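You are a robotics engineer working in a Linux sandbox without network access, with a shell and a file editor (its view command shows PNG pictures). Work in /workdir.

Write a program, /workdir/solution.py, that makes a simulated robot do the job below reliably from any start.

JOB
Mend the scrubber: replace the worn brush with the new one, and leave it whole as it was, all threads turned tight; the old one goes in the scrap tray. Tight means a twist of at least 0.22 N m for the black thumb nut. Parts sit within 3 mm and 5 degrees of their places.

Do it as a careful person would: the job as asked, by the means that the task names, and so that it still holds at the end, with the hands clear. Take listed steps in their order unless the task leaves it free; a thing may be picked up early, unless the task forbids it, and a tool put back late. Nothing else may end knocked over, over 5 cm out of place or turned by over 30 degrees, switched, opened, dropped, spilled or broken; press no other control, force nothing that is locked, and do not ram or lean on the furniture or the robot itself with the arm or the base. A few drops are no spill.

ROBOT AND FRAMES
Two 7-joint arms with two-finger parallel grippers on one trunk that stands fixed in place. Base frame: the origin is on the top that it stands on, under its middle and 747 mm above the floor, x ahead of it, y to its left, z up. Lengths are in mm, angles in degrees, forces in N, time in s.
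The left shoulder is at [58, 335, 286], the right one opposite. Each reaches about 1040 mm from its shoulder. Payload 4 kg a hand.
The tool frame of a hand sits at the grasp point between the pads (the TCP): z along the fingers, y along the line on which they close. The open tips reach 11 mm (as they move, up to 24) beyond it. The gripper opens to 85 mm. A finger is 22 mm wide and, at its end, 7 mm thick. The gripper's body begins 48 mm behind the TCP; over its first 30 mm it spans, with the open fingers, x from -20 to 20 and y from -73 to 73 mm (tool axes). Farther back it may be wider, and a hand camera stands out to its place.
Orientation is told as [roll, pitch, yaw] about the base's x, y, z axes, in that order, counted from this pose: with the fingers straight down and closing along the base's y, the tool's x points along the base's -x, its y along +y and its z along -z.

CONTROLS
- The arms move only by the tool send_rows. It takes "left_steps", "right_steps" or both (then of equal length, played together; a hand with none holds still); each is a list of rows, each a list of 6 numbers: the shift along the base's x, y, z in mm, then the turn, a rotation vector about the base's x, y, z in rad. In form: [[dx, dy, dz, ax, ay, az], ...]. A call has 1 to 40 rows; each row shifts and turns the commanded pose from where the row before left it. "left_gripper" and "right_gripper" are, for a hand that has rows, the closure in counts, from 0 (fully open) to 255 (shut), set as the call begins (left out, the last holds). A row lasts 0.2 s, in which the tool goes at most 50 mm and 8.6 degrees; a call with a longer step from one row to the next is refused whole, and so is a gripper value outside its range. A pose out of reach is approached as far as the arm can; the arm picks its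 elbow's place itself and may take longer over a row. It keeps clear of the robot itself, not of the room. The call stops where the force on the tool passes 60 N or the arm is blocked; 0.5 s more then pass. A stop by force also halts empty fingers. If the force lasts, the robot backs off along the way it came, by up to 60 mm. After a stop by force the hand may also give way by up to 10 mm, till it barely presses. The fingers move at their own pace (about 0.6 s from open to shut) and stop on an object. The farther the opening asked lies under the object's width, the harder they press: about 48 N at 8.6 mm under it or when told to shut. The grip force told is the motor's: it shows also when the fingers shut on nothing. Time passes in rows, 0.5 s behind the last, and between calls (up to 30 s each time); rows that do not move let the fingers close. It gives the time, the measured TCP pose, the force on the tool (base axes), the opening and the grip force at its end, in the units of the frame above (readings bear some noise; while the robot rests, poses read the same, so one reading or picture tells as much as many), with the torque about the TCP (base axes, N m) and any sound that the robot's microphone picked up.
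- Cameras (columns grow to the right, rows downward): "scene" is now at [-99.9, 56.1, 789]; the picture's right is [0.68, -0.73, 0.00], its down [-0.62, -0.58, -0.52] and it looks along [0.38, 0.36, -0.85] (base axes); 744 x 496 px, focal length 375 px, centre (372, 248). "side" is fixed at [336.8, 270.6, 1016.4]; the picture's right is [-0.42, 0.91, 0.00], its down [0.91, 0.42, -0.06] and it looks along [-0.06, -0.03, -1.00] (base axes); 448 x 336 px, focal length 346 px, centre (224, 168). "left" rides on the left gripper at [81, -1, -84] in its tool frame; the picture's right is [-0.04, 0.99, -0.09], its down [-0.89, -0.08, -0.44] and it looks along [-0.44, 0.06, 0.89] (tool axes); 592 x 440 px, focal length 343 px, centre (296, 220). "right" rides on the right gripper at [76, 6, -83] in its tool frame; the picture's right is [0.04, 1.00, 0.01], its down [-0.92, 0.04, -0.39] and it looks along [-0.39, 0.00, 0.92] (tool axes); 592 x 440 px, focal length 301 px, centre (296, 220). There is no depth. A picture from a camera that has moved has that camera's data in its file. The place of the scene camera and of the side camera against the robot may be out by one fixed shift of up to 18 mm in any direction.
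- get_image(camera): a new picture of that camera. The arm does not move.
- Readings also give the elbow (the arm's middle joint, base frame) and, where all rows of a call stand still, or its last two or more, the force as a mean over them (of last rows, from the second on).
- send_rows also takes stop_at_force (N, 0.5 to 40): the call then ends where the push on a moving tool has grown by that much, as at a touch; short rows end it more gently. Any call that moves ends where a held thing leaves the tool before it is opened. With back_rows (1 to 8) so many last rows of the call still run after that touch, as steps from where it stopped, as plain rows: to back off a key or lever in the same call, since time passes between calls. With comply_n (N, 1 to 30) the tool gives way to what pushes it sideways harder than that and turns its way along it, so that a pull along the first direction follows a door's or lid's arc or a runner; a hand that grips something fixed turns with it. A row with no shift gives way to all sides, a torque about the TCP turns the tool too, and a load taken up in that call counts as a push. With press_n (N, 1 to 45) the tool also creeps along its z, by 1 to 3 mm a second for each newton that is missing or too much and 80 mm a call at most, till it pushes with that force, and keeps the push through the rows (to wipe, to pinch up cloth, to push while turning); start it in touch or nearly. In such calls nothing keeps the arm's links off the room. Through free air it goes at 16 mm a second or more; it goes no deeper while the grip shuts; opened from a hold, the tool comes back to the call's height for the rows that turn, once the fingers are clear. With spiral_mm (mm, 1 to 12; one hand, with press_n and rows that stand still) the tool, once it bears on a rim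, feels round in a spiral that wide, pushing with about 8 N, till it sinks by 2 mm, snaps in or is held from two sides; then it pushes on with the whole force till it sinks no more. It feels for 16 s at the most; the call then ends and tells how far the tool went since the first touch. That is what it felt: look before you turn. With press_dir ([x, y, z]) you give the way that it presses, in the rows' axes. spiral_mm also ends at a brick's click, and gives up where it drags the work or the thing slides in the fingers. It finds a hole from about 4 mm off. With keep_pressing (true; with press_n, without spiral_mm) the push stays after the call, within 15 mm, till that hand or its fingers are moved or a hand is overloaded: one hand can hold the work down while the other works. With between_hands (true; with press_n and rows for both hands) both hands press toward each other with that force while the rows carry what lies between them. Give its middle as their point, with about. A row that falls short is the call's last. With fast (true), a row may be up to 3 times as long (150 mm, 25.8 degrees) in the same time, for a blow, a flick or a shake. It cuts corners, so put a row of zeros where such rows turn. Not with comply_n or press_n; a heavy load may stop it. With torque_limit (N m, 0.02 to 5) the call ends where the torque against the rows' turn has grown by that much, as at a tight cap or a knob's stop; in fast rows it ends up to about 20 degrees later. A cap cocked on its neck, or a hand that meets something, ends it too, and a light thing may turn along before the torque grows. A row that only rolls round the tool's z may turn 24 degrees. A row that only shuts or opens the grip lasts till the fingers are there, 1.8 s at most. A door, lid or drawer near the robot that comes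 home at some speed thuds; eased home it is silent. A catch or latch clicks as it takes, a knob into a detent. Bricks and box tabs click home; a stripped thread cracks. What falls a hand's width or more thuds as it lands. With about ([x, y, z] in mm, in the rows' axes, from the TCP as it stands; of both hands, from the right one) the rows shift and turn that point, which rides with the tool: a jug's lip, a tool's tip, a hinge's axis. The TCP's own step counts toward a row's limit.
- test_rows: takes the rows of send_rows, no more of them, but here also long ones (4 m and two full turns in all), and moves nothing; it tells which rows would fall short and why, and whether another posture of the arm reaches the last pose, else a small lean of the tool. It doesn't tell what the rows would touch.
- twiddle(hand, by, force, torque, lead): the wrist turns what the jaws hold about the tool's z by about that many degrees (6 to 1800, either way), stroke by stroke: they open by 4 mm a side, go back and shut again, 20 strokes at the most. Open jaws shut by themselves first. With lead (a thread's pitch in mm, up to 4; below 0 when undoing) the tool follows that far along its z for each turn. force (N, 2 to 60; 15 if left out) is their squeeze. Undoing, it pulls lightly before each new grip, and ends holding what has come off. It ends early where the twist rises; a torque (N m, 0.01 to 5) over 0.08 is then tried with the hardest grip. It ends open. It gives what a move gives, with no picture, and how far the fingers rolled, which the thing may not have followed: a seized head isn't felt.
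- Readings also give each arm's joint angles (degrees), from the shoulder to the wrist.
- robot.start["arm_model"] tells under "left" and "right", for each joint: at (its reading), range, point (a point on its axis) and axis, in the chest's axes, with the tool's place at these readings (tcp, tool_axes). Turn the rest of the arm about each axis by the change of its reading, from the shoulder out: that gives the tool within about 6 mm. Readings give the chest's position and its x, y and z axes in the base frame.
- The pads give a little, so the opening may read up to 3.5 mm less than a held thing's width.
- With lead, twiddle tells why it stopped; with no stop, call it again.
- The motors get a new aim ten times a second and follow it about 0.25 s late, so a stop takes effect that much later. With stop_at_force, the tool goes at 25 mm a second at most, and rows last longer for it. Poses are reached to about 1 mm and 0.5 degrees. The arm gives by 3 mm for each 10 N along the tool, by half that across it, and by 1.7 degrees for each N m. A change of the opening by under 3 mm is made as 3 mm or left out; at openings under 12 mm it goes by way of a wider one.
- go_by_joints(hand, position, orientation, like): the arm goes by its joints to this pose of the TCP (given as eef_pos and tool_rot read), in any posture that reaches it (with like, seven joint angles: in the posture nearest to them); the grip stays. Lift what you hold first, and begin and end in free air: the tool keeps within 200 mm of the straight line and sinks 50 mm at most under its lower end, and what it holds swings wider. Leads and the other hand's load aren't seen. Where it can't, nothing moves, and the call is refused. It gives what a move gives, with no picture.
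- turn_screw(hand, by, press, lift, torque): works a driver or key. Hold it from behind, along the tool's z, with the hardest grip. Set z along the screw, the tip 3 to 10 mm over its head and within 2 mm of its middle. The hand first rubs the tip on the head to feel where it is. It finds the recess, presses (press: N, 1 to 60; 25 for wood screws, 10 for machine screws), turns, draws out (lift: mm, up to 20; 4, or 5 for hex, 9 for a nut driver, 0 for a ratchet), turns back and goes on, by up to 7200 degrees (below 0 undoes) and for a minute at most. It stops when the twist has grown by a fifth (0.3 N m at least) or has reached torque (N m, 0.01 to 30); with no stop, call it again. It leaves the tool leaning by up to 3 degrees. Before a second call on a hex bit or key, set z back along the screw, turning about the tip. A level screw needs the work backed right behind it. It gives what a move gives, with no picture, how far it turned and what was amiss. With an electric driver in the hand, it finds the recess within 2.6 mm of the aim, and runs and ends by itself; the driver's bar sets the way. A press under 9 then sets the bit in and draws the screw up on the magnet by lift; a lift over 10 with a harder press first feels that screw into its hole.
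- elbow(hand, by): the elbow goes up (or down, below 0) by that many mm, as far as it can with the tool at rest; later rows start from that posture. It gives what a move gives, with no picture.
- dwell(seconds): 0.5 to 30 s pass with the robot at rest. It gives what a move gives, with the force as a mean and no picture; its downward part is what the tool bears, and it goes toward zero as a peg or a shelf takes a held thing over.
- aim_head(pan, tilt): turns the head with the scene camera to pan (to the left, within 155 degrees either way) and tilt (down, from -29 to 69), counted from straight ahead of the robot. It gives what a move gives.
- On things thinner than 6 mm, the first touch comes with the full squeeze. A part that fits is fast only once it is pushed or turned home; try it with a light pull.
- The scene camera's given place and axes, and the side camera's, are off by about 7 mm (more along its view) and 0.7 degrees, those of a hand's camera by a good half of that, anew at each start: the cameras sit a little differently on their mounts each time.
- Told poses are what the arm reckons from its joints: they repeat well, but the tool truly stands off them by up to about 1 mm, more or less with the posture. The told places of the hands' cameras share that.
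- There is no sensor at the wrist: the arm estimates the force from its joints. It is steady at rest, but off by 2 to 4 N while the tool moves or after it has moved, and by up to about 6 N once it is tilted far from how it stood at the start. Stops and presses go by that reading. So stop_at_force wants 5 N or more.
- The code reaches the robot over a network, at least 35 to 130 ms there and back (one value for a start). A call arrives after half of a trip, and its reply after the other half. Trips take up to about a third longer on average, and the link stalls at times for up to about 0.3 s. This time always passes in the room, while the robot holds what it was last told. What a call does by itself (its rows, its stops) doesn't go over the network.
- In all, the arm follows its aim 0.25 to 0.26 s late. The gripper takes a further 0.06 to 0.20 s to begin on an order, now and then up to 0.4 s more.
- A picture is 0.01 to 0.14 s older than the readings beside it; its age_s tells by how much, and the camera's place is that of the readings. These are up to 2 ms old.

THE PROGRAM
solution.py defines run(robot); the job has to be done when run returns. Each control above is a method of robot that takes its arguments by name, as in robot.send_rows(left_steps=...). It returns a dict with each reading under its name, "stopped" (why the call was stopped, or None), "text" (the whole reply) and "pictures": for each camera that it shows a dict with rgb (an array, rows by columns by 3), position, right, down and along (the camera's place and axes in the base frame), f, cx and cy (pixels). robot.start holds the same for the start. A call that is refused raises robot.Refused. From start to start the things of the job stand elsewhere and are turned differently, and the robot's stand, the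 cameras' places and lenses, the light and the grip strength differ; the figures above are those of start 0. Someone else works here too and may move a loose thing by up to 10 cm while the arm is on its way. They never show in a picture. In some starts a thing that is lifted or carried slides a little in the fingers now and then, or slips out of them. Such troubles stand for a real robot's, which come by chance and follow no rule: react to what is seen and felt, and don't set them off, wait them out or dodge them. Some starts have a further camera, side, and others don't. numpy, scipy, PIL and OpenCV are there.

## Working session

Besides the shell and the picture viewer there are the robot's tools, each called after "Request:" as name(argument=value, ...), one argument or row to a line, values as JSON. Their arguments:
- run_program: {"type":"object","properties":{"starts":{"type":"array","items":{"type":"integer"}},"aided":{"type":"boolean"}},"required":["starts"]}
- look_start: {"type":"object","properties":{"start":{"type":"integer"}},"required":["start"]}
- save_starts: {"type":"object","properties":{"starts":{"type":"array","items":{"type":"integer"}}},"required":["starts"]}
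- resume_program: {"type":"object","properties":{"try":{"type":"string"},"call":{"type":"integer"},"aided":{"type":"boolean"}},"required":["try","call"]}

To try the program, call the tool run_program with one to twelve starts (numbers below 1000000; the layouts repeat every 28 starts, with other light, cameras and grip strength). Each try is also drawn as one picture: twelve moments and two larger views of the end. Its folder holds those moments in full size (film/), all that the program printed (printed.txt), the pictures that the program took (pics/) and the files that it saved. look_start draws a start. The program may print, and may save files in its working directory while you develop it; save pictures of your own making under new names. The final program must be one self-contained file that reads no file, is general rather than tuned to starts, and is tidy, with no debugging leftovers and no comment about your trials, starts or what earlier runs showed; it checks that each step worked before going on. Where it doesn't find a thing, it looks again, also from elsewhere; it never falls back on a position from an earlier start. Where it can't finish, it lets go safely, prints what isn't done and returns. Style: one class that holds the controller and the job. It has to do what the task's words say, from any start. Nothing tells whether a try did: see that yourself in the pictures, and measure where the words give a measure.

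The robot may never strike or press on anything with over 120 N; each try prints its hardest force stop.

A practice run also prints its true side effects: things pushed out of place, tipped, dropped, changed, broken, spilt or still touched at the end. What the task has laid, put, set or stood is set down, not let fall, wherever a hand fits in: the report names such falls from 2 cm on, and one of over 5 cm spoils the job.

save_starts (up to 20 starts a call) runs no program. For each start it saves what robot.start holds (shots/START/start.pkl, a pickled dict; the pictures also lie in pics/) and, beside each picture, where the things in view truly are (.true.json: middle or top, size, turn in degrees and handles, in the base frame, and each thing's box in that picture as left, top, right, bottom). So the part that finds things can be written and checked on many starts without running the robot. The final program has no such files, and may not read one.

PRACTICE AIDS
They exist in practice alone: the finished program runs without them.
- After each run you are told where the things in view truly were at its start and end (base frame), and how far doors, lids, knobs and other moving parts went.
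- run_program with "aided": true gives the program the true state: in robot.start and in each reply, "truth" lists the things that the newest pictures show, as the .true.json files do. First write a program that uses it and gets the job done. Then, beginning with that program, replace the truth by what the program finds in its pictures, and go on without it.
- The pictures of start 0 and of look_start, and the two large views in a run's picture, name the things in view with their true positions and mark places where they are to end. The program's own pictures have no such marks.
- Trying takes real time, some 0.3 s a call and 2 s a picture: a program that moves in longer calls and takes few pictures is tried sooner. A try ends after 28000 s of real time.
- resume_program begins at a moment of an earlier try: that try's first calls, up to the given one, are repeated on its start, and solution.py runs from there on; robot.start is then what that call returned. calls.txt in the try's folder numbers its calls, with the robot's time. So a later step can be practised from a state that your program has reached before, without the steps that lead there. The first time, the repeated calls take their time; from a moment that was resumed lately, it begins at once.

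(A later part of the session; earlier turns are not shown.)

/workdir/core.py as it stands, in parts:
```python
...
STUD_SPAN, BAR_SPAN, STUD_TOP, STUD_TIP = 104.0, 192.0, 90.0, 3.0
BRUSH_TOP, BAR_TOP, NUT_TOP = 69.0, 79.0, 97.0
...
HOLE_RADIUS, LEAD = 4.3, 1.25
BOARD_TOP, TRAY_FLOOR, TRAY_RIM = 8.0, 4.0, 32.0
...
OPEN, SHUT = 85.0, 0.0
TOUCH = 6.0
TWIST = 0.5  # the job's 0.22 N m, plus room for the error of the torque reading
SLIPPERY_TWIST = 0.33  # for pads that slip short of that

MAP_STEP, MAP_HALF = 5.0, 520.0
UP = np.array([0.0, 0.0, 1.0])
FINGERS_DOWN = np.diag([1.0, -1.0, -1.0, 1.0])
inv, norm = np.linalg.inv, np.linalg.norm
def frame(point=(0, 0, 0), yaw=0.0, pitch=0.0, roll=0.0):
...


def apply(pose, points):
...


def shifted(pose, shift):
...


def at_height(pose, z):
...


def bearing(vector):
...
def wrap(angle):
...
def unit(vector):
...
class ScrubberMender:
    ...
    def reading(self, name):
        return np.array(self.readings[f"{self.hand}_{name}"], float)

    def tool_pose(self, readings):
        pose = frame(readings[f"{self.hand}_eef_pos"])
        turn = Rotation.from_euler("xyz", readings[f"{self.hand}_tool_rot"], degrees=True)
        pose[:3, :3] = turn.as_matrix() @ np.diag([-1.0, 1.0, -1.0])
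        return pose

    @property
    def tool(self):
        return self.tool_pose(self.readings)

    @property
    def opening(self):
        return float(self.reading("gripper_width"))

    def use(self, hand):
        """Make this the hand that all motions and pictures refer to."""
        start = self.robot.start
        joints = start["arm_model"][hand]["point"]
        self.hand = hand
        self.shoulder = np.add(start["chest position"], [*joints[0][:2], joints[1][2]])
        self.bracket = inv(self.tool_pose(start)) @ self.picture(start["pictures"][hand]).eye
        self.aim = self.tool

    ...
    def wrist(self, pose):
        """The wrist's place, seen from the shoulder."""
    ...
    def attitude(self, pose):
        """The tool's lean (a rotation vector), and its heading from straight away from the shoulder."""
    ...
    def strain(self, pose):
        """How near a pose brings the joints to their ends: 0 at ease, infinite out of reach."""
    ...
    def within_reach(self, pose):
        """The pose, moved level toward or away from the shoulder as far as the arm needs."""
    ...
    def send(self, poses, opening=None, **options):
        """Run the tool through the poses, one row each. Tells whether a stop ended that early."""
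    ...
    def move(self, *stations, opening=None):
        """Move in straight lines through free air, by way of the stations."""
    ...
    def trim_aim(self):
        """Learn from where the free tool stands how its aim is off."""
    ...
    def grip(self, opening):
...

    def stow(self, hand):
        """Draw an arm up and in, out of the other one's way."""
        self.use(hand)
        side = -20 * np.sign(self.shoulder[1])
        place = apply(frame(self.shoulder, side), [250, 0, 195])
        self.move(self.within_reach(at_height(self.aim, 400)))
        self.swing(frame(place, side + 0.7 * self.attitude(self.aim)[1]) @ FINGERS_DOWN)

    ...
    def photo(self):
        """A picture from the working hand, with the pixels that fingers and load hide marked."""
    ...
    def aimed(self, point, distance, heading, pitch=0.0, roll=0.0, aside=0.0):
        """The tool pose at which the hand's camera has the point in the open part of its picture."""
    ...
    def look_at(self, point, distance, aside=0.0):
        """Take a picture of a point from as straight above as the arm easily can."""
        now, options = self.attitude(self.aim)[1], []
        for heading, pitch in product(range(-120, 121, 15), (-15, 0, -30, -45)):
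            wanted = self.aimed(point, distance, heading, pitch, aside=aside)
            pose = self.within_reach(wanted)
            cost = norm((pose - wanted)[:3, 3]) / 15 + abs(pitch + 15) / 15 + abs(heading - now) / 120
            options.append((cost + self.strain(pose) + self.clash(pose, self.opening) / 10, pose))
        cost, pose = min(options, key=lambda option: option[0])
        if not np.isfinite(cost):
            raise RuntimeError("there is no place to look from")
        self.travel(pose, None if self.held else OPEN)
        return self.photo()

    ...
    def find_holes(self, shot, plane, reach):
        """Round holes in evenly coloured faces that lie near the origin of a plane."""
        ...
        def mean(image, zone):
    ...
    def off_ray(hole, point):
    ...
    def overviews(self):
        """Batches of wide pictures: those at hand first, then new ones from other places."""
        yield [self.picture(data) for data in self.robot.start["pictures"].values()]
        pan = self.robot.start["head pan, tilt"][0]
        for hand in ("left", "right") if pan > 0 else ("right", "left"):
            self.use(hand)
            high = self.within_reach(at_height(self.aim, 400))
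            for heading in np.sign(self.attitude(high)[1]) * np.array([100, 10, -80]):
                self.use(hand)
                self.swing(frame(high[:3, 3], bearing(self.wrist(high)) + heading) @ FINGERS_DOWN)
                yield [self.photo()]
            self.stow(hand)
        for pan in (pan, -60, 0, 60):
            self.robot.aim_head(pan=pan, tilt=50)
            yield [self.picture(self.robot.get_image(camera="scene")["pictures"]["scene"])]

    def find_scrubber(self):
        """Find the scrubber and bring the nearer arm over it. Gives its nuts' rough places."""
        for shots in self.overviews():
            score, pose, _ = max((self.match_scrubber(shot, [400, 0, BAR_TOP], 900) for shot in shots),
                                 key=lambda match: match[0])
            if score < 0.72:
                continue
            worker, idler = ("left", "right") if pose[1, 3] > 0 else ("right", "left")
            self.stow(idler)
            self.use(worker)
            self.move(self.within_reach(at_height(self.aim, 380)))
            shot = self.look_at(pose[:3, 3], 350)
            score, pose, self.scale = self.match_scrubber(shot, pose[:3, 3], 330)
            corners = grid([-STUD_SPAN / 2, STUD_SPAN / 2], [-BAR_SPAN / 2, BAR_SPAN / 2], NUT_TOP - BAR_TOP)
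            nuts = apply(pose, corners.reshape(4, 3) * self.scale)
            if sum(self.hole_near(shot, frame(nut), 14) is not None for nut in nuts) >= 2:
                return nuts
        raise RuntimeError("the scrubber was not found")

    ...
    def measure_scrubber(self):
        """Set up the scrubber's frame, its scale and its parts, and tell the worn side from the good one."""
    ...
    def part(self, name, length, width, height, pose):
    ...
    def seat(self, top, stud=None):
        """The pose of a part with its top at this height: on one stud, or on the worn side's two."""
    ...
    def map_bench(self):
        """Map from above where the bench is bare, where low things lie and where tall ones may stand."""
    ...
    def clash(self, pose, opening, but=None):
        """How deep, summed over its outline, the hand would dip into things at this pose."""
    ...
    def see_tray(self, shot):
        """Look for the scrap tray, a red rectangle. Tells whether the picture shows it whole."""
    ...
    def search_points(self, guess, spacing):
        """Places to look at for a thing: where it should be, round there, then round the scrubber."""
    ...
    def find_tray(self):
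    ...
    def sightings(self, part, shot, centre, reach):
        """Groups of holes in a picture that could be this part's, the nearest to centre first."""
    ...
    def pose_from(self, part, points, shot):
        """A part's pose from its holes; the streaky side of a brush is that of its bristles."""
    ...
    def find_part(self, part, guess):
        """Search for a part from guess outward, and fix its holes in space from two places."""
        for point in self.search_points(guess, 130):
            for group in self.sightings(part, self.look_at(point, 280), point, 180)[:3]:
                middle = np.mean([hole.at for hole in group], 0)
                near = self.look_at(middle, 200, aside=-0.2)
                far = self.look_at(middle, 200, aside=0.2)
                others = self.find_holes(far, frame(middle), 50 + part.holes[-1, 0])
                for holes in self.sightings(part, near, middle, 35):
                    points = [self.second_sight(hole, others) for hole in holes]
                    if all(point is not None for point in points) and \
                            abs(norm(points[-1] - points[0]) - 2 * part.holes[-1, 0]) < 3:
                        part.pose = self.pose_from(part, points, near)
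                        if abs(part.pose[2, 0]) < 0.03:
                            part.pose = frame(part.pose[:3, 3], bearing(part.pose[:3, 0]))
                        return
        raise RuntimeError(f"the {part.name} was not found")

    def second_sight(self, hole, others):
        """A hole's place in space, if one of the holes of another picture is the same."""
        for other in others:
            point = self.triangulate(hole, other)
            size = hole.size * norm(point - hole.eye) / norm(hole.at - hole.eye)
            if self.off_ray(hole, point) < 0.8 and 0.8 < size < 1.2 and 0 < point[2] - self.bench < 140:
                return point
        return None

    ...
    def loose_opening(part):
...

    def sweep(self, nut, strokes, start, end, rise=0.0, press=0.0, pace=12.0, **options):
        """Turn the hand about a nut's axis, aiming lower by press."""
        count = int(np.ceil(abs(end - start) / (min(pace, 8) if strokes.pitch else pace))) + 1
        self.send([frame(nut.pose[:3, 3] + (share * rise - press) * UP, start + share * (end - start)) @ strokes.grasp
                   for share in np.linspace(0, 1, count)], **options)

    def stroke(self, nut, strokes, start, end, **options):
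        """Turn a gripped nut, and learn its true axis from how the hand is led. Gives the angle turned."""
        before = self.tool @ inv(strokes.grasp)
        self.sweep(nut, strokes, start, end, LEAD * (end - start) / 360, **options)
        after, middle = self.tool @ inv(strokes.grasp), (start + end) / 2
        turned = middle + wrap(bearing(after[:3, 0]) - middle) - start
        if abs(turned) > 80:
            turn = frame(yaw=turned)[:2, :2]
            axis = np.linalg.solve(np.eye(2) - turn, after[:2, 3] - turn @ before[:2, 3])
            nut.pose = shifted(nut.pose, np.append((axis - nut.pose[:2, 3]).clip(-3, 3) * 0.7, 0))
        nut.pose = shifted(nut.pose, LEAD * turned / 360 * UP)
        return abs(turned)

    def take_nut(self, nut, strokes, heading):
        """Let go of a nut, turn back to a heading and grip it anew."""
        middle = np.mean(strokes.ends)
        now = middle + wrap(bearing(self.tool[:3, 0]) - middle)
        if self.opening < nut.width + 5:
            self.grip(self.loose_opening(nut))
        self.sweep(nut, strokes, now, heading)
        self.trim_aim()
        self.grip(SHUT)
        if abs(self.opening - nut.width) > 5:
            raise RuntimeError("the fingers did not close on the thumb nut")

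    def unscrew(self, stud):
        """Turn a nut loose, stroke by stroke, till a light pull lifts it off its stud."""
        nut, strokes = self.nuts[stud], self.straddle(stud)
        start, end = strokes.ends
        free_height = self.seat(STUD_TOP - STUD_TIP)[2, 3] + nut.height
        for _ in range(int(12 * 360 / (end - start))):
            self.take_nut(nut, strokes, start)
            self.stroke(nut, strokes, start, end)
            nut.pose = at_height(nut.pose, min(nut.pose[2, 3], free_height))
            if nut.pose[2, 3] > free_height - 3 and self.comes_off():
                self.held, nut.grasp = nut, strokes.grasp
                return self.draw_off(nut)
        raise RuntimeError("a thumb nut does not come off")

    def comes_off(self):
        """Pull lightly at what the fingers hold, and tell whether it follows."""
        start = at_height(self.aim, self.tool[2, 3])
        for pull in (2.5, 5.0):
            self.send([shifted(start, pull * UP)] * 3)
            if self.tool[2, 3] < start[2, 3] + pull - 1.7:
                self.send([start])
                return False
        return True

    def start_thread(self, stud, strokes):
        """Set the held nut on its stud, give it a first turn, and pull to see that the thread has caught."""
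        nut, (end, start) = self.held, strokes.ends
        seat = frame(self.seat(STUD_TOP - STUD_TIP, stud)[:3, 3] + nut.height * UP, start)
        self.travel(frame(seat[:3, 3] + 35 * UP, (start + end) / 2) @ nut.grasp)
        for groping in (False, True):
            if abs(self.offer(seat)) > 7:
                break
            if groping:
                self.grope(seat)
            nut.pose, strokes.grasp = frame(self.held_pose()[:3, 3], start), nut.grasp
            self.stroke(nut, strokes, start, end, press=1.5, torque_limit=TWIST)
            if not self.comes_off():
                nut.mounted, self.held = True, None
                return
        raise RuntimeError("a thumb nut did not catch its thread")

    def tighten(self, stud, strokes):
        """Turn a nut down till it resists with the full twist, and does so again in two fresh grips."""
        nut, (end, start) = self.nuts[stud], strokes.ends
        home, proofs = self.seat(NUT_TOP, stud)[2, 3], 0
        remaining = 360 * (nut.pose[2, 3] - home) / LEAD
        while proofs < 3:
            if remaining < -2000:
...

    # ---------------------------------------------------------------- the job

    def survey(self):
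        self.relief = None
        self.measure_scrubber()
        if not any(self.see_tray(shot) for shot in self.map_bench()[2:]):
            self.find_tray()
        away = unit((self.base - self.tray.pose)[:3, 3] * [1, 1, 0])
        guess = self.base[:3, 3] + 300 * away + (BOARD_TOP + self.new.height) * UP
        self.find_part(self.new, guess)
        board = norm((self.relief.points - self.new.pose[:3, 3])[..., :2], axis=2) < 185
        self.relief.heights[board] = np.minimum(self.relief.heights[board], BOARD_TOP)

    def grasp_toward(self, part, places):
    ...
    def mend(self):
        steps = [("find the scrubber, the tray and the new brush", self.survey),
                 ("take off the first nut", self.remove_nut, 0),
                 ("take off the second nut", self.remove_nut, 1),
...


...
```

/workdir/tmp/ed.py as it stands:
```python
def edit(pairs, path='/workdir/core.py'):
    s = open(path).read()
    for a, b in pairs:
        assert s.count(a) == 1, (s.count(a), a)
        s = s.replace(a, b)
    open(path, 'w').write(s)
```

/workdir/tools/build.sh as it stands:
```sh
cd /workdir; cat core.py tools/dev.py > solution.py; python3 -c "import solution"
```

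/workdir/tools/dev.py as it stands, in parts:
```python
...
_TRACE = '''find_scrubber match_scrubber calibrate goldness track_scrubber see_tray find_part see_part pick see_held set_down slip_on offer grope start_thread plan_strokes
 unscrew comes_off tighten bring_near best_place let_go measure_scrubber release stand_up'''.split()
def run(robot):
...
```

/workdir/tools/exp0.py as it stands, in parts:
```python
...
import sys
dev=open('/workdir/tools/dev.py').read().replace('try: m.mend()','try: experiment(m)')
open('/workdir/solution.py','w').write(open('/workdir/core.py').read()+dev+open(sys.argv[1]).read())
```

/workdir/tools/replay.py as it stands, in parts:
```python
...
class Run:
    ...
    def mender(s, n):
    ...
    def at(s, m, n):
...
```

View /workdir/tmp/m1.png

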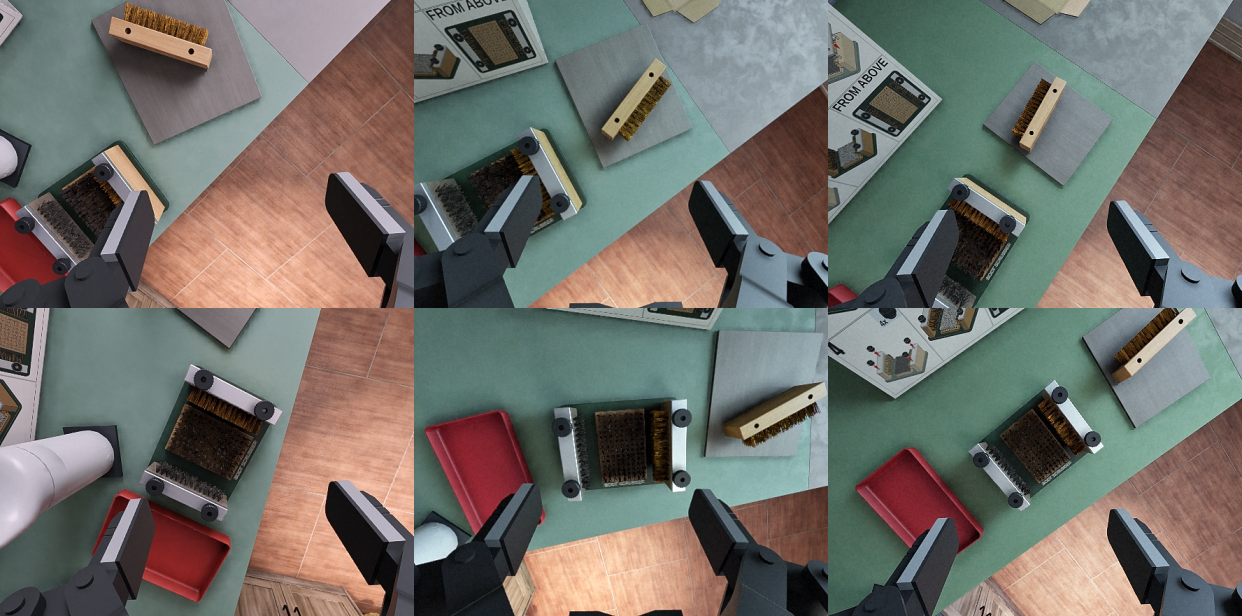

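```bash
cd /workdir/tmp && cat > e20.py <<'E'
from ed import edit
edit([
('''TWIST = 0.5  # the job's 0.22 N m, plus room for the error of the torque reading
SLIPPERY_TWIST = 0.33  # for pads that slip short of that
''','''TIGHT = 0.32  # the job's 0.22 N m, plus room for the error of the torque reading
LIGHT_GRIP = 3.0  # this far under a nut's width, the pads slip before they could turn the loose scrubber
'''),
('''    def use(self, hand):''','''    @property
    def twist(self):
        return float(self.reading("ft_torque")[2])

    def use(self, hand):'''),
('''    def stow(self, hand):''','''    def rise(self, z):
        """Bring the hand up to a height, with the fingers straight down."""
        heading = bearing(self.wrist(self.aim)) + self.attitude(self.aim)[1]
        self.move(self.within_reach(frame([*self.aim[:2, 3], z], heading) @ FINGERS_DOWN))

    def stow(self, hand):'''),
('''        self.move(self.within_reach(at_height(self.aim, 400)))
''','''        self.rise(400)
'''),
('''            self.move(self.within_reach(at_height(self.aim, 380)))
''','''            self.rise(380)
'''),
('''            high = self.within_reach(at_height(self.aim, 400))
''','''            self.rise(400)
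            high = self.aim
'''),
('''        for heading, pitch in product(range(-120, 121, 15), (-15, 0, -30, -45)):
            wanted = self.aimed(point, distance, heading, pitch, aside=aside)
            pose = self.within_reach(wanted)
            cost = norm((pose - wanted)[:3, 3]) / 15 + abs(pitch + 15) / 15 + abs(heading - now) / 120
            options.append((cost + self.strain(pose) + self.clash(pose, self.opening) / 10, pose))
''','''        for heading, pitch, stretch in product(range(-120, 121, 15), (-15, 0, -30, -45), (1, 1.3, 1.7)):
            pose = self.within_reach(self.aimed(point, stretch * distance, heading, pitch, aside=aside))
            sight = apply(inv(pose @ self.bracket), point)
            cost = 80 * norm(unit(sight) - unit(np.array([aside, -0.08, 1]))) ** 2 + 8 * abs(norm(sight) / distance - 1)
            cost += abs(pitch + 15) / 15 + abs(heading - now) / 120
            options.append((cost + self.strain(pose) + self.clash(pose, self.opening) / 10, pose))
'''),
('''            for group in self.sightings(part, self.look_at(point, 280), point, 180)[:3]:
                middle = np.mean([hole.at for hole in group], 0)
                near = self.look_at(middle, 200, aside=-0.2)
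                far = self.look_at(middle, 200, aside=0.2)
                others = self.find_holes(far, frame(middle), 50 + part.holes[-1, 0])
                for holes in self.sightings(part, near, middle, 35):
                    points = [self.second_sight(hole, others) for hole in holes]
                    if all(point is not None for point in points) and \\
                            abs(norm(points[-1] - points[0]) - 2 * part.holes[-1, 0]) < 3:
                        part.pose = self.pose_from(part, points, near)
                        if abs(part.pose[2, 0]) < 0.03:
                            part.pose = frame(part.pose[:3, 3], bearing(part.pose[:3, 0]))
                        return
        raise RuntimeError(f"the {part.name} was not found")
''','''            wide = self.look_at(point, 280)
            for group in self.sightings(part, wide, point, 180)[:3]:
                middle = np.mean([hole.at for hole in group], 0)
                shots = [self.look_at(middle, 200, aside) for aside in (-0.2, 0.2)] + [wide]
                if any(self.fix_part(part, middle, *pair) for pair in combinations(shots, 2)):
                    return
        raise RuntimeError(f"the {part.name} was not found")

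    def fix_part(self, part, middle, shot, other_shot):
        """Set a part's pose from two pictures. Tells whether both show it."""
        others = self.find_holes(other_shot, frame(middle), 50 + part.holes[-1, 0])
        for holes in self.sightings(part, shot, middle, 35):
            points = [self.second_sight(hole, others) for hole in holes]
            if any(point is None for point in points):
                continue
            if abs(norm(points[-1] - points[0]) - 2 * part.holes[-1, 0]) < 3:
                pose = self.pose_from(part, points, shot)
                part.pose = pose if abs(pose[2, 0]) > 0.03 else frame(pose[:3, 3], bearing(pose[:3, 0]))
                return True
        return False
'''),
('''            if self.off_ray(hole, point) < 0.8 and 0.8 < size < 1.2 and 0 < point[2] - self.bench < 140:
''','''            parallax = norm(unit(point - hole.eye) - unit(point - other.eye))
            if self.off_ray(hole, point) < 0.8 < size < 1.2 and parallax > 0.15 and 0 < point[2] - self.bench < 140:
'''),
('''    def sweep(self, nut, strokes, start, end, rise=0.0, press=0.0, pace=12.0, **options):
        """Turn the hand about a nut's axis, aiming lower by press."""
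        count = int(np.ceil(abs(end - start) / (min(pace, 8) if strokes.pitch else pace))) + 1
        self.send([frame(nut.pose[:3, 3] + (share * rise - press) * UP, start + share * (end - start)) @ strokes.grasp
                   for share in np.linspace(0, 1, count)], **options)

    def stroke(self, nut, strokes, start, end, **options):
        """Turn a gripped nut, and learn its true axis from how the hand is led. Gives the angle turned."""
        before = self.tool @ inv(strokes.grasp)
        self.sweep(nut, strokes, start, end, LEAD * (end - start) / 360, **options)
        after, middle = self.tool @ inv(strokes.grasp), (start + end) / 2
        turned = middle + wrap(bearing(after[:3, 0]) - middle) - start
        if abs(turned) > 80:
            turn = frame(yaw=turned)[:2, :2]
            axis = np.linalg.solve(np.eye(2) - turn, after[:2, 3] - turn @ before[:2, 3])
            nut.pose = shifted(nut.pose, np.append((axis - nut.pose[:2, 3]).clip(-3, 3) * 0.7, 0))
        nut.pose = shifted(nut.pose, LEAD * turned / 360 * UP)
        return abs(turned)

    def take_nut(self, nut, strokes, heading):
        """Let go of a nut, turn back to a heading and grip it anew."""
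        middle = np.mean(strokes.ends)
        now = middle + wrap(bearing(self.tool[:3, 0]) - middle)
        if self.opening < nut.width + 5:
            self.grip(self.loose_opening(nut))
        self.sweep(nut, strokes, now, heading)
        self.trim_aim()
        self.grip(SHUT)
        if abs(self.opening - nut.width) > 5:
            raise RuntimeError("the fingers did not close on the thumb nut")
''','''    def sweep(self, nut, strokes, start, end, rise=0.0, press=0.0):
        """Turn the hand about a nut's axis, aiming lower by press."""
        count = int(np.ceil(abs(end - start) / (8 if strokes.pitch else 12))) + 1
        self.send([frame(nut.pose[:3, 3] + (share * rise - press) * UP, start + share * (end - start)) @ strokes.grasp
                   for share in np.linspace(0, 1, count)])

    def stroke(self, nut, strokes, start, end, press=0.0):
        """Turn a nut in a light grip, and learn its true axis from how the hand is led."""
        self.close_on(nut, nut.width - LIGHT_GRIP)
        before = self.tool @ inv(strokes.grasp)
        self.sweep(nut, strokes, start, end, LEAD * (end - start) / 360, press)
        after, turn = self.tool @ inv(strokes.grasp), frame(yaw=end - start)[:2, :2]
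        if abs(end - start) > 80:
            axis = np.linalg.solve(np.eye(2) - turn, after[:2, 3] - turn @ before[:2, 3])
            nut.pose = shifted(nut.pose, np.append((axis - nut.pose[:2, 3]).clip(-3, 3) * 0.7, 0))
        nut.pose = shifted(nut.pose, LEAD * (end - start) / 360 * UP)

    def close_on(self, nut, opening):
        self.grip(opening)
        if abs(self.opening - nut.width) > 5 or self.reading("finger_force") < 5:
            raise RuntimeError("the fingers did not close on the thumb nut")

    def let_off(self, nut):
        """Open the fingers. Gives the twist that they bore, which is by how much the reading falls."""
        before = self.twist
        self.grip(self.loose_opening(nut))
        return before - self.twist

    def turn_back(self, nut, strokes, heading):
        """Turn the open fingers round a nut to a heading."""
        if self.opening < nut.width + 5:
            self.let_off(nut)
        middle = np.mean(strokes.ends)
        self.sweep(nut, strokes, middle + wrap(bearing(self.tool[:3, 0]) - middle), heading)
        self.trim_aim()
'''),
('''        for _ in range(int(12 * 360 / (end - start))):
            self.take_nut(nut, strokes, start)
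            self.stroke(nut, strokes, start, end)
''','''        self.turn_back(nut, strokes, start)
        self.close_on(nut, SHUT)
        self.sweep(nut, strokes, start, start + 25)
        for _ in range(int(12 * 360 / (end - start))):
            self.turn_back(nut, strokes, start)
            self.stroke(nut, strokes, start, end)
'''),
('''free_height - 3 and self.comes_off():''','''free_height - 3 and self.comes_off(nut):'''),
('''    def comes_off(self):
        """Pull lightly at what the fingers hold, and tell whether it follows."""
''','''    def comes_off(self, nut):
        """Pull lightly at a nut, and tell whether it follows."""
        self.close_on(nut, SHUT)
'''),
('''            self.stroke(nut, strokes, start, end, press=1.5, torque_limit=TWIST)
            if not self.comes_off():''','''            self.stroke(nut, strokes, start, end, press=1.5)
            if not self.comes_off(nut):'''),
(open('/workdir/core.py').read().split('    def tighten(self, stud, strokes):')[1].split('    # ---------------------------------------------------------------- the job')[0],
'''
        """Run a nut down, and wherever it seems to have reached the bar, try to pull it tight."""
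        nut, (end, start) = self.nuts[stud], strokes.ends
        home, drag = self.seat(NUT_TOP, stud)[2, 3], 0.0
        for _ in range(int(13 * 360 / (start - end))):
            if (drag > 0.1 or nut.pose[2, 3] < home + 0.5) and self.pull_tight(nut, strokes) > TIGHT:
                return self.move(self.within_reach(shifted(self.aim, 35 * UP)))
            self.turn_back(nut, strokes, start)
            self.stroke(nut, strokes, start, end, press=0.5)
            nut.pose = at_height(nut.pose, max(nut.pose[2, 3], home))
            drag = self.let_off(nut)
        raise RuntimeError("a thumb nut does not get tight")

    def pull_tight(self, nut, strokes):
        """Turn a nut on in small steps and the hardest grip, till it resists. Gives the twist reached."""
        start = np.mean(strokes.ends) + 20
        self.turn_back(nut, strokes, start)
        unloaded, twists = self.twist, [0.0]
        self.close_on(nut, SHUT)
        for heading in start - np.arange(0, 44, 4):
            self.sweep(nut, strokes, heading - 3, heading - 4)
            twists.append(self.twist - unloaded)
            if twists[-1] > TIGHT + 0.08 or min(twists[-4:]) > TIGHT - 0.12:
                break
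        return self.let_off(nut)

'''),
('''    def survey(self):
        self.relief = None
        self.measure_scrubber()
        if not any(self.see_tray(shot) for shot in self.map_bench()[2:]):
            self.find_tray()
        away = unit((self.base - self.tray.pose)[:3, 3] * [1, 1, 0])
        guess = self.base[:3, 3] + 300 * away + (BOARD_TOP + self.new.height) * UP
        self.find_part(self.new, guess)
        board = norm((self.relief.points - self.new.pose[:3, 3])[..., :2], axis=2) < 185
        self.relief.heights[board] = np.minimum(self.relief.heights[board], BOARD_TOP)
''','''    def survey_bench(self):
        self.relief = None
        if not any(self.see_tray(shot) for shot in self.map_bench()[2:]):
            self.find_tray()

    def find_new_brush(self):
        """Spot the new brush from high up, enter its board in the map as flat, and then look closely."""
        guess = apply(self.base, [0, 290, BOARD_TOP + self.new.height])
        for point in self.search_points(guess, 150):
            for a, b in self.sightings(self.new, self.look_at(point, 370), point, 280):
                if abs(norm(a.at - b.at) / STUD_SPAN / self.scale - 1) < 0.05:
                    middle = (a.at + b.at) / 2
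                    board = norm((self.relief.points - middle)[..., :2], axis=2) < 185
                    self.relief.heights[board] = np.minimum(self.relief.heights[board], BOARD_TOP)
                    return self.find_part(self.new, middle)
        raise RuntimeError("the new brush was not found")
'''),
('''[("find the scrubber, the tray and the new brush", self.survey),
''','''[("find and measure the scrubber", self.measure_scrubber),
                 ("find the tray and room on the bench", self.survey_bench),
                 ("find the new brush", self.find_new_brush),
'''),
])
edit([("unscrew comes_off tighten","unscrew comes_off tighten pull_tight")],'/workdir/tools/dev.py')
E
python3 e20.py; cd ..; grep -n "torque_limit" core.py; cat > tmp/t1.py <<'E'
import sys; sys.path.insert(0,'tools')
from replay import *
import time
for run,n,base,s in (('011_start56',55,frame([289.1,346.1,-7.1],-28.1),.9463),('011_start61',50,frame([519.6,-497.3,-5.3],-132.5),1.0615),('011_start42',51,frame([567.4,-543.3,-1.1],-121.4),.9534)):
    r=Run(run); m=Run('011_start56').mender(320); m.hand=r.hand; m.base=base; m.scale=s; m.bench=base[2,3]
    m.mount_error={'011_start56':m.mount_error,'011_start61':frame([-3,0,9.3]),'011_start42':frame([-1,-1,9.7])}[run]
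    m.new=m.part('new brush',164,52,58,None); m.parts=[]
    shot=r.at(m,n).photo(); g=apply(base,[0,290,8+m.new.height]); t=time.time()
    print(run,[(((a.at+b.at)/2).round(),round(norm(a.at-b.at)/104/s,3),a.roundness,b.roundness) for a,b in m.sightings(m.new,shot,g,280)],time.time()-t, norm(shot.eye[:3,3]-g))
E
python3 tmp/t1.py
```

```text
193:            if stopped and options.keys() & {"stop_at_force", "torque_limit", "spiral_mm"}:
011_start56 [(array([277., 672.,  56.]), np.float64(1.001), np.float64(1.0), np.float64(1.0))] 0.37482500076293945 380.97468599925713
011_start61 [(array([ 783., -666.,   64.]), np.float64(1.002), np.float64(1.0), np.float64(1.0))] 0.3510258197784424 376.83153425492117
011_start42 [(array([ 832., -693.,   62.]), np.float64(1.001), np.float64(1.0), np.float64(0.9791666666666666))] 0.3197615146636963 385.83968875617114
```

```bash
cd /workdir/tmp && cat > e21.py <<'E'
from ed import edit
edit([('{"stop_at_force", "torque_limit", "spiral_mm"}','{"stop_at_force", "spiral_mm"}'),
('''        for heading in start - np.arange(0, 44, 4):
            self.sweep(nut, strokes, heading - 3, heading - 4)
''','''        for heading in start - np.arange(4, 48, 4):
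            self.send([frame(nut.pose[:3, 3], heading) @ strokes.grasp] * 2)
''')])
E
python3 e21.py; cd ..; sh tools/build.sh; python3 -m pyflakes core.py 2>/dev/null
```

```text
(no output)
```

Request:
run_program(
  starts=[56,89,70,32,35,48],
)

```text
start 56: the program ran to its end; ended at 1104 s after 632 calls; force stops 0; side effects: none; picture: runs/015_start56/film.png
truly, at the start (base frame, mm): scrubber base middle [289.0, 346.0, 36.0], turned 62.0 degrees; new brush middle [275.0, 683.0, 28.0], turned 101.0 degrees; clamp bar middle [247.0, 266.0, 63.0], turned 62.0 degrees; side brush middle [326.0, 415.0, 31.0], turned -118.0 degrees; clamp bar middle [332.0, 426.0, 63.0], turned -118.0 degrees; black thumb nut middle [290.0, 243.0, 78.0], turned -59.0 degrees; black thumb nut middle [203.0, 289.0, 77.0], turned 107.0 degrees; black thumb nut middle [376.0, 403.0, 76.0], turned 62.0 degrees; black thumb nut middle [289.0, 449.0, 76.0], turned 62.0 degrees; worn brush middle [250.0, 272.0, 31.0], turned 62.0 degrees; scrub scrap top [184.0, 132.0, -3.0], turned 62.0 degrees; scrap tray middle [184.0, 132.0, 10.0], turned 62.0 degrees; spares board middle [303.0, 664.0, -3.0], turned 53.0 degrees
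truly, at the end (base frame, mm): scrubber base middle [289.0, 345.0, 36.0], turned 62.0 degrees; new brush middle [253.0, 276.0, 31.0], turned 62.0 degrees; clamp bar middle [247.0, 265.0, 63.0], turned 62.0 degrees; side brush middle [326.0, 414.0, 31.0], turned -118.0 degrees; clamp bar middle [331.0, 425.0, 63.0], turned -118.0 degrees; black thumb nut middle [290.0, 242.0, 76.0], turned 176.0 degrees; black thumb nut middle [203.0, 288.0, 76.0], turned 114.0 degrees; black thumb nut middle [375.0, 402.0, 76.0], turned 50.0 degrees; black thumb nut middle [288.0, 448.0, 76.0], turned 41.0 degrees; worn brush middle [187.0, 129.0, 25.0], turned 62.0 degrees; scrub scrap top [184.0, 132.0, -3.0], turned 62.0 degrees; spares board middle [303.0, 664.0, -3.0], turned 53.0 degrees; scrap tray middle [184.0, 132.0, 10.0], turned 62.0 degrees
The scrubber is mended.

start 89: the program ran to its end; ended at 1045 s after 593 calls; force stops 0; side effects: none; picture: runs/015_start89/film.png
truly, at the start (base frame, mm): scrubber base middle [519.0, -498.0, 43.0], turned -43.0 degrees; new brush middle [778.0, -682.0, 34.0], turned -108.0 degrees; clamp bar middle [444.0, -429.0, 74.0], turned -43.0 degrees; side brush middle [584.0, -558.0, 37.0], turned 137.0 degrees; clamp bar middle [594.0, -567.0, 73.0], turned 137.0 degrees; black thumb nut middle [407.0, -470.0, 90.0], turned 74.0 degrees; black thumb nut middle [482.0, -388.0, 90.0], turned 77.0 degrees; black thumb nut middle [557.0, -608.0, 88.0], turned -43.0 degrees; black thumb nut middle [632.0, -526.0, 88.0], turned -43.0 degrees; worn brush middle [450.0, -434.0, 37.0], turned -43.0 degrees; scrub scrap top [278.0, -336.0, -1.0], turned -34.0 degrees; scrap tray middle [278.0, -336.0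, 10.0], turned -34.0 degrees
truly, at the end (base frame, mm): scrubber base middle [519.0, -498.0, 43.0], turned -43.0 degrees; new brush middle [455.0, -438.0, 37.0], turned -43.0 degrees; clamp bar middle [445.0, -429.0, 73.0], turned -43.0 degrees; side brush middle [584.0, -557.0, 37.0], turned 137.0 degrees; clamp bar middle [594.0, -567.0, 73.0], turned 137.0 degrees; black thumb nut middle [407.0, -469.0, 88.0], turned -4.0 degrees; black thumb nut middle [482.0, -388.0, 88.0], turned 2.0 degrees; black thumb nut middle [557.0, -607.0, 88.0], turned -65.0 degrees; black thumb nut middle [632.0, -526.0, 88.0], turned -62.0 degrees; worn brush middle [291.0, -342.0, 29.0], turned -46.0 degrees; scrub scrap top [278.0, -336.0, -1.0], turned -34.0 degrees; spares board middle [803.0, -651.0, -1.0], turned -47.0 degrees; boot scrubber leaflet middle [756.0, -249.0, 125.0], turned -52.0 degrees; scrap tray middle [278.0, -336.0, 10.0], turned -34.0 degrees
The scrubber is mended.

start 70: the program ran to its end; ended at 1135 s after 651 calls; force stops 0; side effects: none; picture: runs/015_start70/film.png
truly, at the start (base frame, mm): scrubber base middle [567.0, -543.0, 42.0], turned -31.0 degrees; new brush middle [837.0, -681.0, 34.0], turned 63.0 degrees; clamp bar middle [489.0, -496.0, 70.0], turned -31.0 degrees; side brush middle [634.0, -585.0, 37.0], turned 149.0 degrees; clamp bar middle [645.0, -591.0, 70.0], turned 149.0 degrees; black thumb nut middle [463.0, -538.0, 84.0], turned 5.0 degrees; black thumb nut middle [515.0, -453.0, 83.0], turned -31.0 degrees; black thumb nut middle [619.0, -634.0, 83.0], turned -31.0 degrees; black thumb nut middle [671.0, -549.0, 83.0], turned -31.0 degrees; worn brush middle [494.0, -499.0, 37.0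], turned -31.0 degrees; scrub scrap top [346.0, -352.0, 3.0], turned -34.0 degrees; yellow t-shirt middle [214.0, 7.0, 25.0], its own corners (two of the hem, then the upper outer ends) [[230.0, 18.0, 0.0], [163.0, 22.0, 0.0], [121.0, 24.0, 4.0], [311.0, 22.0, 0.0]], the middle of its top edge [118.0, 71.0, 0.0], 24% lying open; scrap tray middle [346.0, -352.0, 14.0], turned -34.0 degrees
truly, at the end (base frame, mm): scrubber base middle [547.0, -601.0, 42.0], turned -73.0 degrees; new brush middle [524.0, -525.0, 37.0], turned -73.0 degrees; clamp bar middle [520.0, -513.0, 70.0], turned -73.0 degrees; side brush middle [570.0, -677.0, 37.0], turned 107.0 degrees; clamp bar middle [573.0, -689.0, 70.0], turned 107.0 degrees; black thumb nut middle [473.0, -528.0, 83.0], turned -86.0 degrees; black thumb nut middle [568.0, -499.0, 83.0], turned -61.0 degrees; black thumb nut middle [526.0, -703.0, 83.0], turned -96.0 degrees; black thumb nut middle [621.0, -674.0, 83.0], turned -90.0 degrees; worn brush middle [341.0, -361.0, 30.0], turned -34.0 degrees; scrub scrap top [346.0, -352.0, 3.0], turned -34.0 degrees; spares board middle [828.0, -708.0, 3.0], turned -36.0 degrees; scrap tray middle [346.0, -352.0, 14.0], turned -34.0 degrees
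Mishap: the thumb nut does not sit in the fingers as it should.
The scrubber is mended.

start 32: the program ran to its end; ended at 1297 s after 696 calls; force stops 0; side effects: none; picture: runs/015_start32/film.png
truly, at the start (base frame, mm): scrubber base middle [289.0, -385.0, 42.0], turned -87.0 degrees; new brush middle [312.0, -677.0, 32.0], turned 133.0 degrees; clamp bar middle [283.0, -281.0, 73.0], turned -87.0 degrees; side brush middle [293.0, -474.0, 36.0], turned 93.0 degrees; clamp bar middle [294.0, -488.0, 73.0], turned 93.0 degrees; black thumb nut middle [227.0, -284.0, 88.0], turned -87.0 degrees; black thumb nut middle [339.0, -278.0, 88.0], turned -87.0 degrees; black thumb nut middle [238.0, -491.0, 88.0], turned -87.0 degrees; black thumb nut middle [350.0, -485.0, 88.0], turned -87.0 degrees; worn brush middle [284.0, -289.0, 36.0], turned -87.0 degrees; scrub scrap top [192.0, -98.0, -3.0], turned -85.0 degrees; spares board middle [310.0, -672.0, -3.0], turned -104.0 degrees; boot scrubber leaflet middle [561.0, -318.0, 116.0], turned -97.0 degrees
truly, at the end (base frame, mm): scrubber base middle [286.0, -385.0, 42.0], turned -90.0 degrees; new brush middle [286.0, -296.0, 36.0], turned -90.0 degrees; clamp bar middle [286.0, -282.0, 73.0], turned -90.0 degrees; side brush middle [286.0, -475.0, 36.0], turned 90.0 degrees; clamp bar middle [286.0, -489.0, 73.0], turned 90.0 degrees; black thumb nut middle [230.0, -282.0, 88.0], turned -139.0 degrees; black thumb nut middle [342.0, -282.0, 88.0], turned -59.0 degrees; black thumb nut middle [230.0, -489.0, 88.0], turned -118.0 degrees; black thumb nut middle [342.0, -489.0, 88.0], turned -119.0 degrees; worn brush middle [192.0, -100.0, 29.0], turned -85.0 degrees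; scrub scrap top [193.0, -98.0, -3.0], turned -85.0 degrees; spares board middle [310.0, -673.0, -3.0], turned -104.0 degrees; boot scrubber leaflet middle [561.0, -318.0, 116.0], turned -97.0 degrees; scrap tray middle [193.0, -98.0, 10.0], turned -85.0 degrees
Mishap: the clamp bar slipped out of the fingers.
Mishap: the new brush does not sit in the fingers as it should.
The scrubber is mended.

start 35: the program ran to its end; ended at 1223 s after 711 calls; force stops 0; side effects: none; picture: runs/015_start35/film.png
truly, at the start (base frame, mm): scrubber base middle [534.0, 508.0, 40.0], turned 32.0 degrees; new brush middle [810.0, 729.0, 32.0], turned -117.0 degrees; clamp bar middle [454.0, 457.0, 68.0], turned 32.0 degrees; side brush middle [604.0, 551.0, 35.0], turned -148.0 degrees; clamp bar middle [615.0, 558.0, 68.0], turned -148.0 degrees; black thumb nut middle [481.0, 414.0, 83.0], turned -78.0 degrees; black thumb nut middle [426.0, 501.0, 84.0], turned -123.0 degrees; black thumb nut middle [642.0, 515.0, 82.0], turned 32.0 degrees; black thumb nut middle [588.0, 602.0, 82.0], turned 32.0 degrees; worn brush middle [460.0, 461.0, 35.0], turned 32.0 degrees; scrub scrap top [410.0, 248.0, -1.0], turned 42.0 degrees; boot scrubber leaflet middle [315.0, 724.0, 124.0], turned 42.0 degrees; scrap tray middle [410.0, 248.0, 12.0], turned 42.0 degrees
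truly, at the end (base frame, mm): scrubber base middle [534.0, 508.0, 40.0], turned 32.0 degrees; new brush middle [465.0, 465.0, 35.0], turned 32.0 degrees; clamp bar middle [453.0, 458.0, 68.0], turned 32.0 degrees; side brush middle [604.0, 551.0, 35.0], turned -148.0 degrees; clamp bar middle [615.0, 558.0, 68.0], turned -148.0 degrees; black thumb nut middle [480.0, 414.0, 82.0], turned 78.0 degrees; black thumb nut middle [426.0, 502.0, 82.0], turned -148.0 degrees; black thumb nut middle [642.0, 514.0, 82.0], turned 16.0 degrees; black thumb nut middle [588.0, 601.0, 82.0], turned 13.0 degrees; worn brush middle [412.0, 248.0, 28.0], turned 43.0 degrees; scrub scrap top [411.0, 248.0, -1.0], turned 42.0 degrees; spares board middle [811.0, 710.0, -1.0], turned 57.0 degrees; scrap tray middle [411.0, 248.0, 12.0], turned 42.0 degrees; boot scrubber leaflet middle [315.0, 724.0, 124.0], turned 42.0 degrees
Mishap: the thumb nut does not sit in the fingers as it should.
Mishap: the thumb nut does not sit in the fingers as it should.
Mishap: the thumb nut does not sit in the fingers as it should.
Mishap: the thumb nut does not sit in the fingers as it should.
The scrubber is mended.

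start 48: the program ran to its end; ended at 1031 s after 574 calls; force stops 0; side effects: none; picture: runs/015_start48/film.png
truly, at the start (base frame, mm): scrubber base middle [364.0, -642.0, 44.0], turned -42.0 degrees; new brush middle [538.0, -882.0, 35.0], turned -75.0 degrees; clamp bar middle [290.0, -575.0, 74.0], turned -42.0 degrees; side brush middle [427.0, -699.0, 38.0], turned 138.0 degrees; clamp bar middle [437.0, -708.0, 73.0], turned 138.0 degrees; black thumb nut middle [254.0, -615.0, 88.0], turned -42.0 degrees; black thumb nut middle [326.0, -535.0, 89.0], turned -111.0 degrees; black thumb nut middle [401.0, -748.0, 88.0], turned -42.0 degrees; black thumb nut middle [473.0, -669.0, 88.0], turned -42.0 degrees; worn brush middle [295.0, -580.0, 38.0], turned -42.0 degrees; scrub scrap top [192.0, -465.0, 1.0], turned -31.0 degrees; scrap tray middle [192.0, -465.0, 13.0], turned -31.0 degrees
truly, at the end (base frame, mm): scrubber base middle [364.0, -640.0, 44.0], turned -43.0 degrees; new brush middle [301.0, -582.0, 38.0], turned -43.0 degrees; clamp bar middle [292.0, -573.0, 73.0], turned -44.0 degrees; side brush middle [426.0, -699.0, 38.0], turned 137.0 degrees; clamp bar middle [436.0, -708.0, 73.0], turned 137.0 degrees; black thumb nut middle [255.0, -611.0, 88.0], turned 79.0 degrees; black thumb nut middle [329.0, -533.0, 88.0], turned -32.0 degrees; black thumb nut middle [399.0, -747.0, 88.0], turned -60.0 degrees; black thumb nut middle [472.0, -669.0, 88.0], turned -69.0 degrees; worn brush middle [201.0, -478.0, 31.0], turned -19.0 degrees; scrub scrap top [192.0, -465.0, 1.0], turned -31.0 degrees; spares board middle [541.0, -898.0, 1.0], turned -40.0 degrees; boot scrubber leaflet middle [619.0, -462.0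, 122.0], turned -31.0 degrees; scrap tray middle [192.0, -465.0, 13.0], turned -31.0 degrees
The scrubber is mended.
```

```bash
cd /workdir && cp core.py tmp/core_v2.py; W=130 sh tools/lg.sh 015_start70 40 700 | grep -E "track|Mishap|Done|pull_tight|measure"
```

```text
@47 measure_scrubber[] ->  base<567.9 -543.1 -0.9 y-121.4> s0.9530
@47 Done: find and measure the scrubber.
@64 Done: find the tray and room on the bench.
@79 Done: find the new brush.
@159 track_scrubber[] ->  base<568.3 -543.0 -0.9 y-121.6> s0.9530
@159 Done: take off the first nut.
@229 track_scrubber[] ->  base<568.4 -543.0 -0.9 y-121.7> s0.9530
@229 Done: take off the second nut.
@231 track_scrubber[] ->  base<568.4 -542.9 -0.9 y-121.7> s0.9530
@248 Done: take off the clamp bar.
@253 track_scrubber[] ->  base<568.5 -542.9 -0.9 y-121.7> s0.9530
@286 Done: put the worn brush in the tray.
@291 track_scrubber[] ->  base<568.3 -543.0 -0.9 y-121.7> s0.9530
@315 Done: fit the new brush.
@321 track_scrubber[] ->  base<568.5 -543.1 -0.9 y-121.7> s0.9530
@343 Done: fit the clamp bar.
@349 track_scrubber[] ->  base<568.5 -542.9 -0.9 y-121.8> s0.9530
@406 pull_tight[nut<516.2 -453.1 94.5 y85.0>,{cost=3.78 grasp=<-0.3 -0.1 12.6 y-0.0> pitch=0 ends=[-115.04,84.96]}] -> -0.01 
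@436 pull_tight[nut<516.5 -453.0 91.8 y85.0>,{cost=3.78 grasp=<-0.3 -0.1 12.6 y-0.0> pitch=0 ends=[-115.04,84.96]}] -> -0.01 
@444 pull_tight[nut<516.7 -453.1 91.5 y85.0>,{cost=3.78 grasp=<-0.3 -0.1 12.6 y-0.0> pitch=0 ends=[-115.04,84.96]}] -> 0.58 
@455 Done: fit and tighten the first nut.
@460 track_scrubber[] ->  base<564.9 -545.5 -0.9 y-125.0> s0.9530
@472 Mishap: the nut does not sit in the fingers as it should.
@488 track_scrubber[] ->  base<564.8 -545.5 -0.9 y-125.0> s0.9530
@531 pull_tight[nut<461.4 -534.4 96.4 y73.1>,{cost=3.78 grasp=<-0.6 -0.1 12.6 y-0.0> pitch=0 ends=[-126.94,73.06]}] -> -0.17 
@573 pull_tight[nut<461.5 -534.7 91.6 y73.1>,{cost=3.78 grasp=<-0.6 -0.1 12.6 y-0.0> pitch=0 ends=[-126.94,73.06]}] -> 0.00 
@591 pull_tight[nut<461.2 -534.5 91.5 y73.1>,{cost=3.78 grasp=<-0.6 -0.1 12.6 y-0.0> pitch=0 ends=[-126.94,73.06]}] -> 0.40 
@602 Done: fit and tighten the second nut.
@619 track_scrubber[] ->  base<541.1 -602.0 -0.9 y-158.8> s0.9530
@633 pull_tight[nut<620.4 -669.6 91.7 y-37.4>,{cost=3.78 grasp=<0.0 0.0 12.7 y0.0> pitch=0 ends=[-131.19,68.81]}] -> 0.54 
@634 Done: check that the third nut is tight.
@650 pull_tight[nut<527.2 -703.3 91.4 y-37.4>,{cost=11.32 grasp=<0.0 0.0 12.7 y0.0> pitch=0 ends=[1.29,91.29]}] -> 0.59 
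@651 Done: check that the fourth nut is tight.
```

```bash
cd /workdir && for s in 56 89 32 35 48; do echo -n "$s: "; grep -E "pull_tight|Done: (fit and|check)" runs/015_start$s/log.txt | sed -E 's/.*pull_tight.*-> (.*)/\1/; s/.*Done.*/|/' | tr -d '\n'; echo; done
```

```text
56: 0.05 0.07 0.46 |-0.01 0.49 |0.58 |0.41 |
89: 0.10 0.77 |0.56 |0.73 |0.56 |
32: 0.33 |1.21 |0.76 |0.64 |
35: -0.01 0.63 |0.00 0.56 |0.48 |0.46 |
48: 0.73 |0.14 0.37 |0.73 |0.58 |
```

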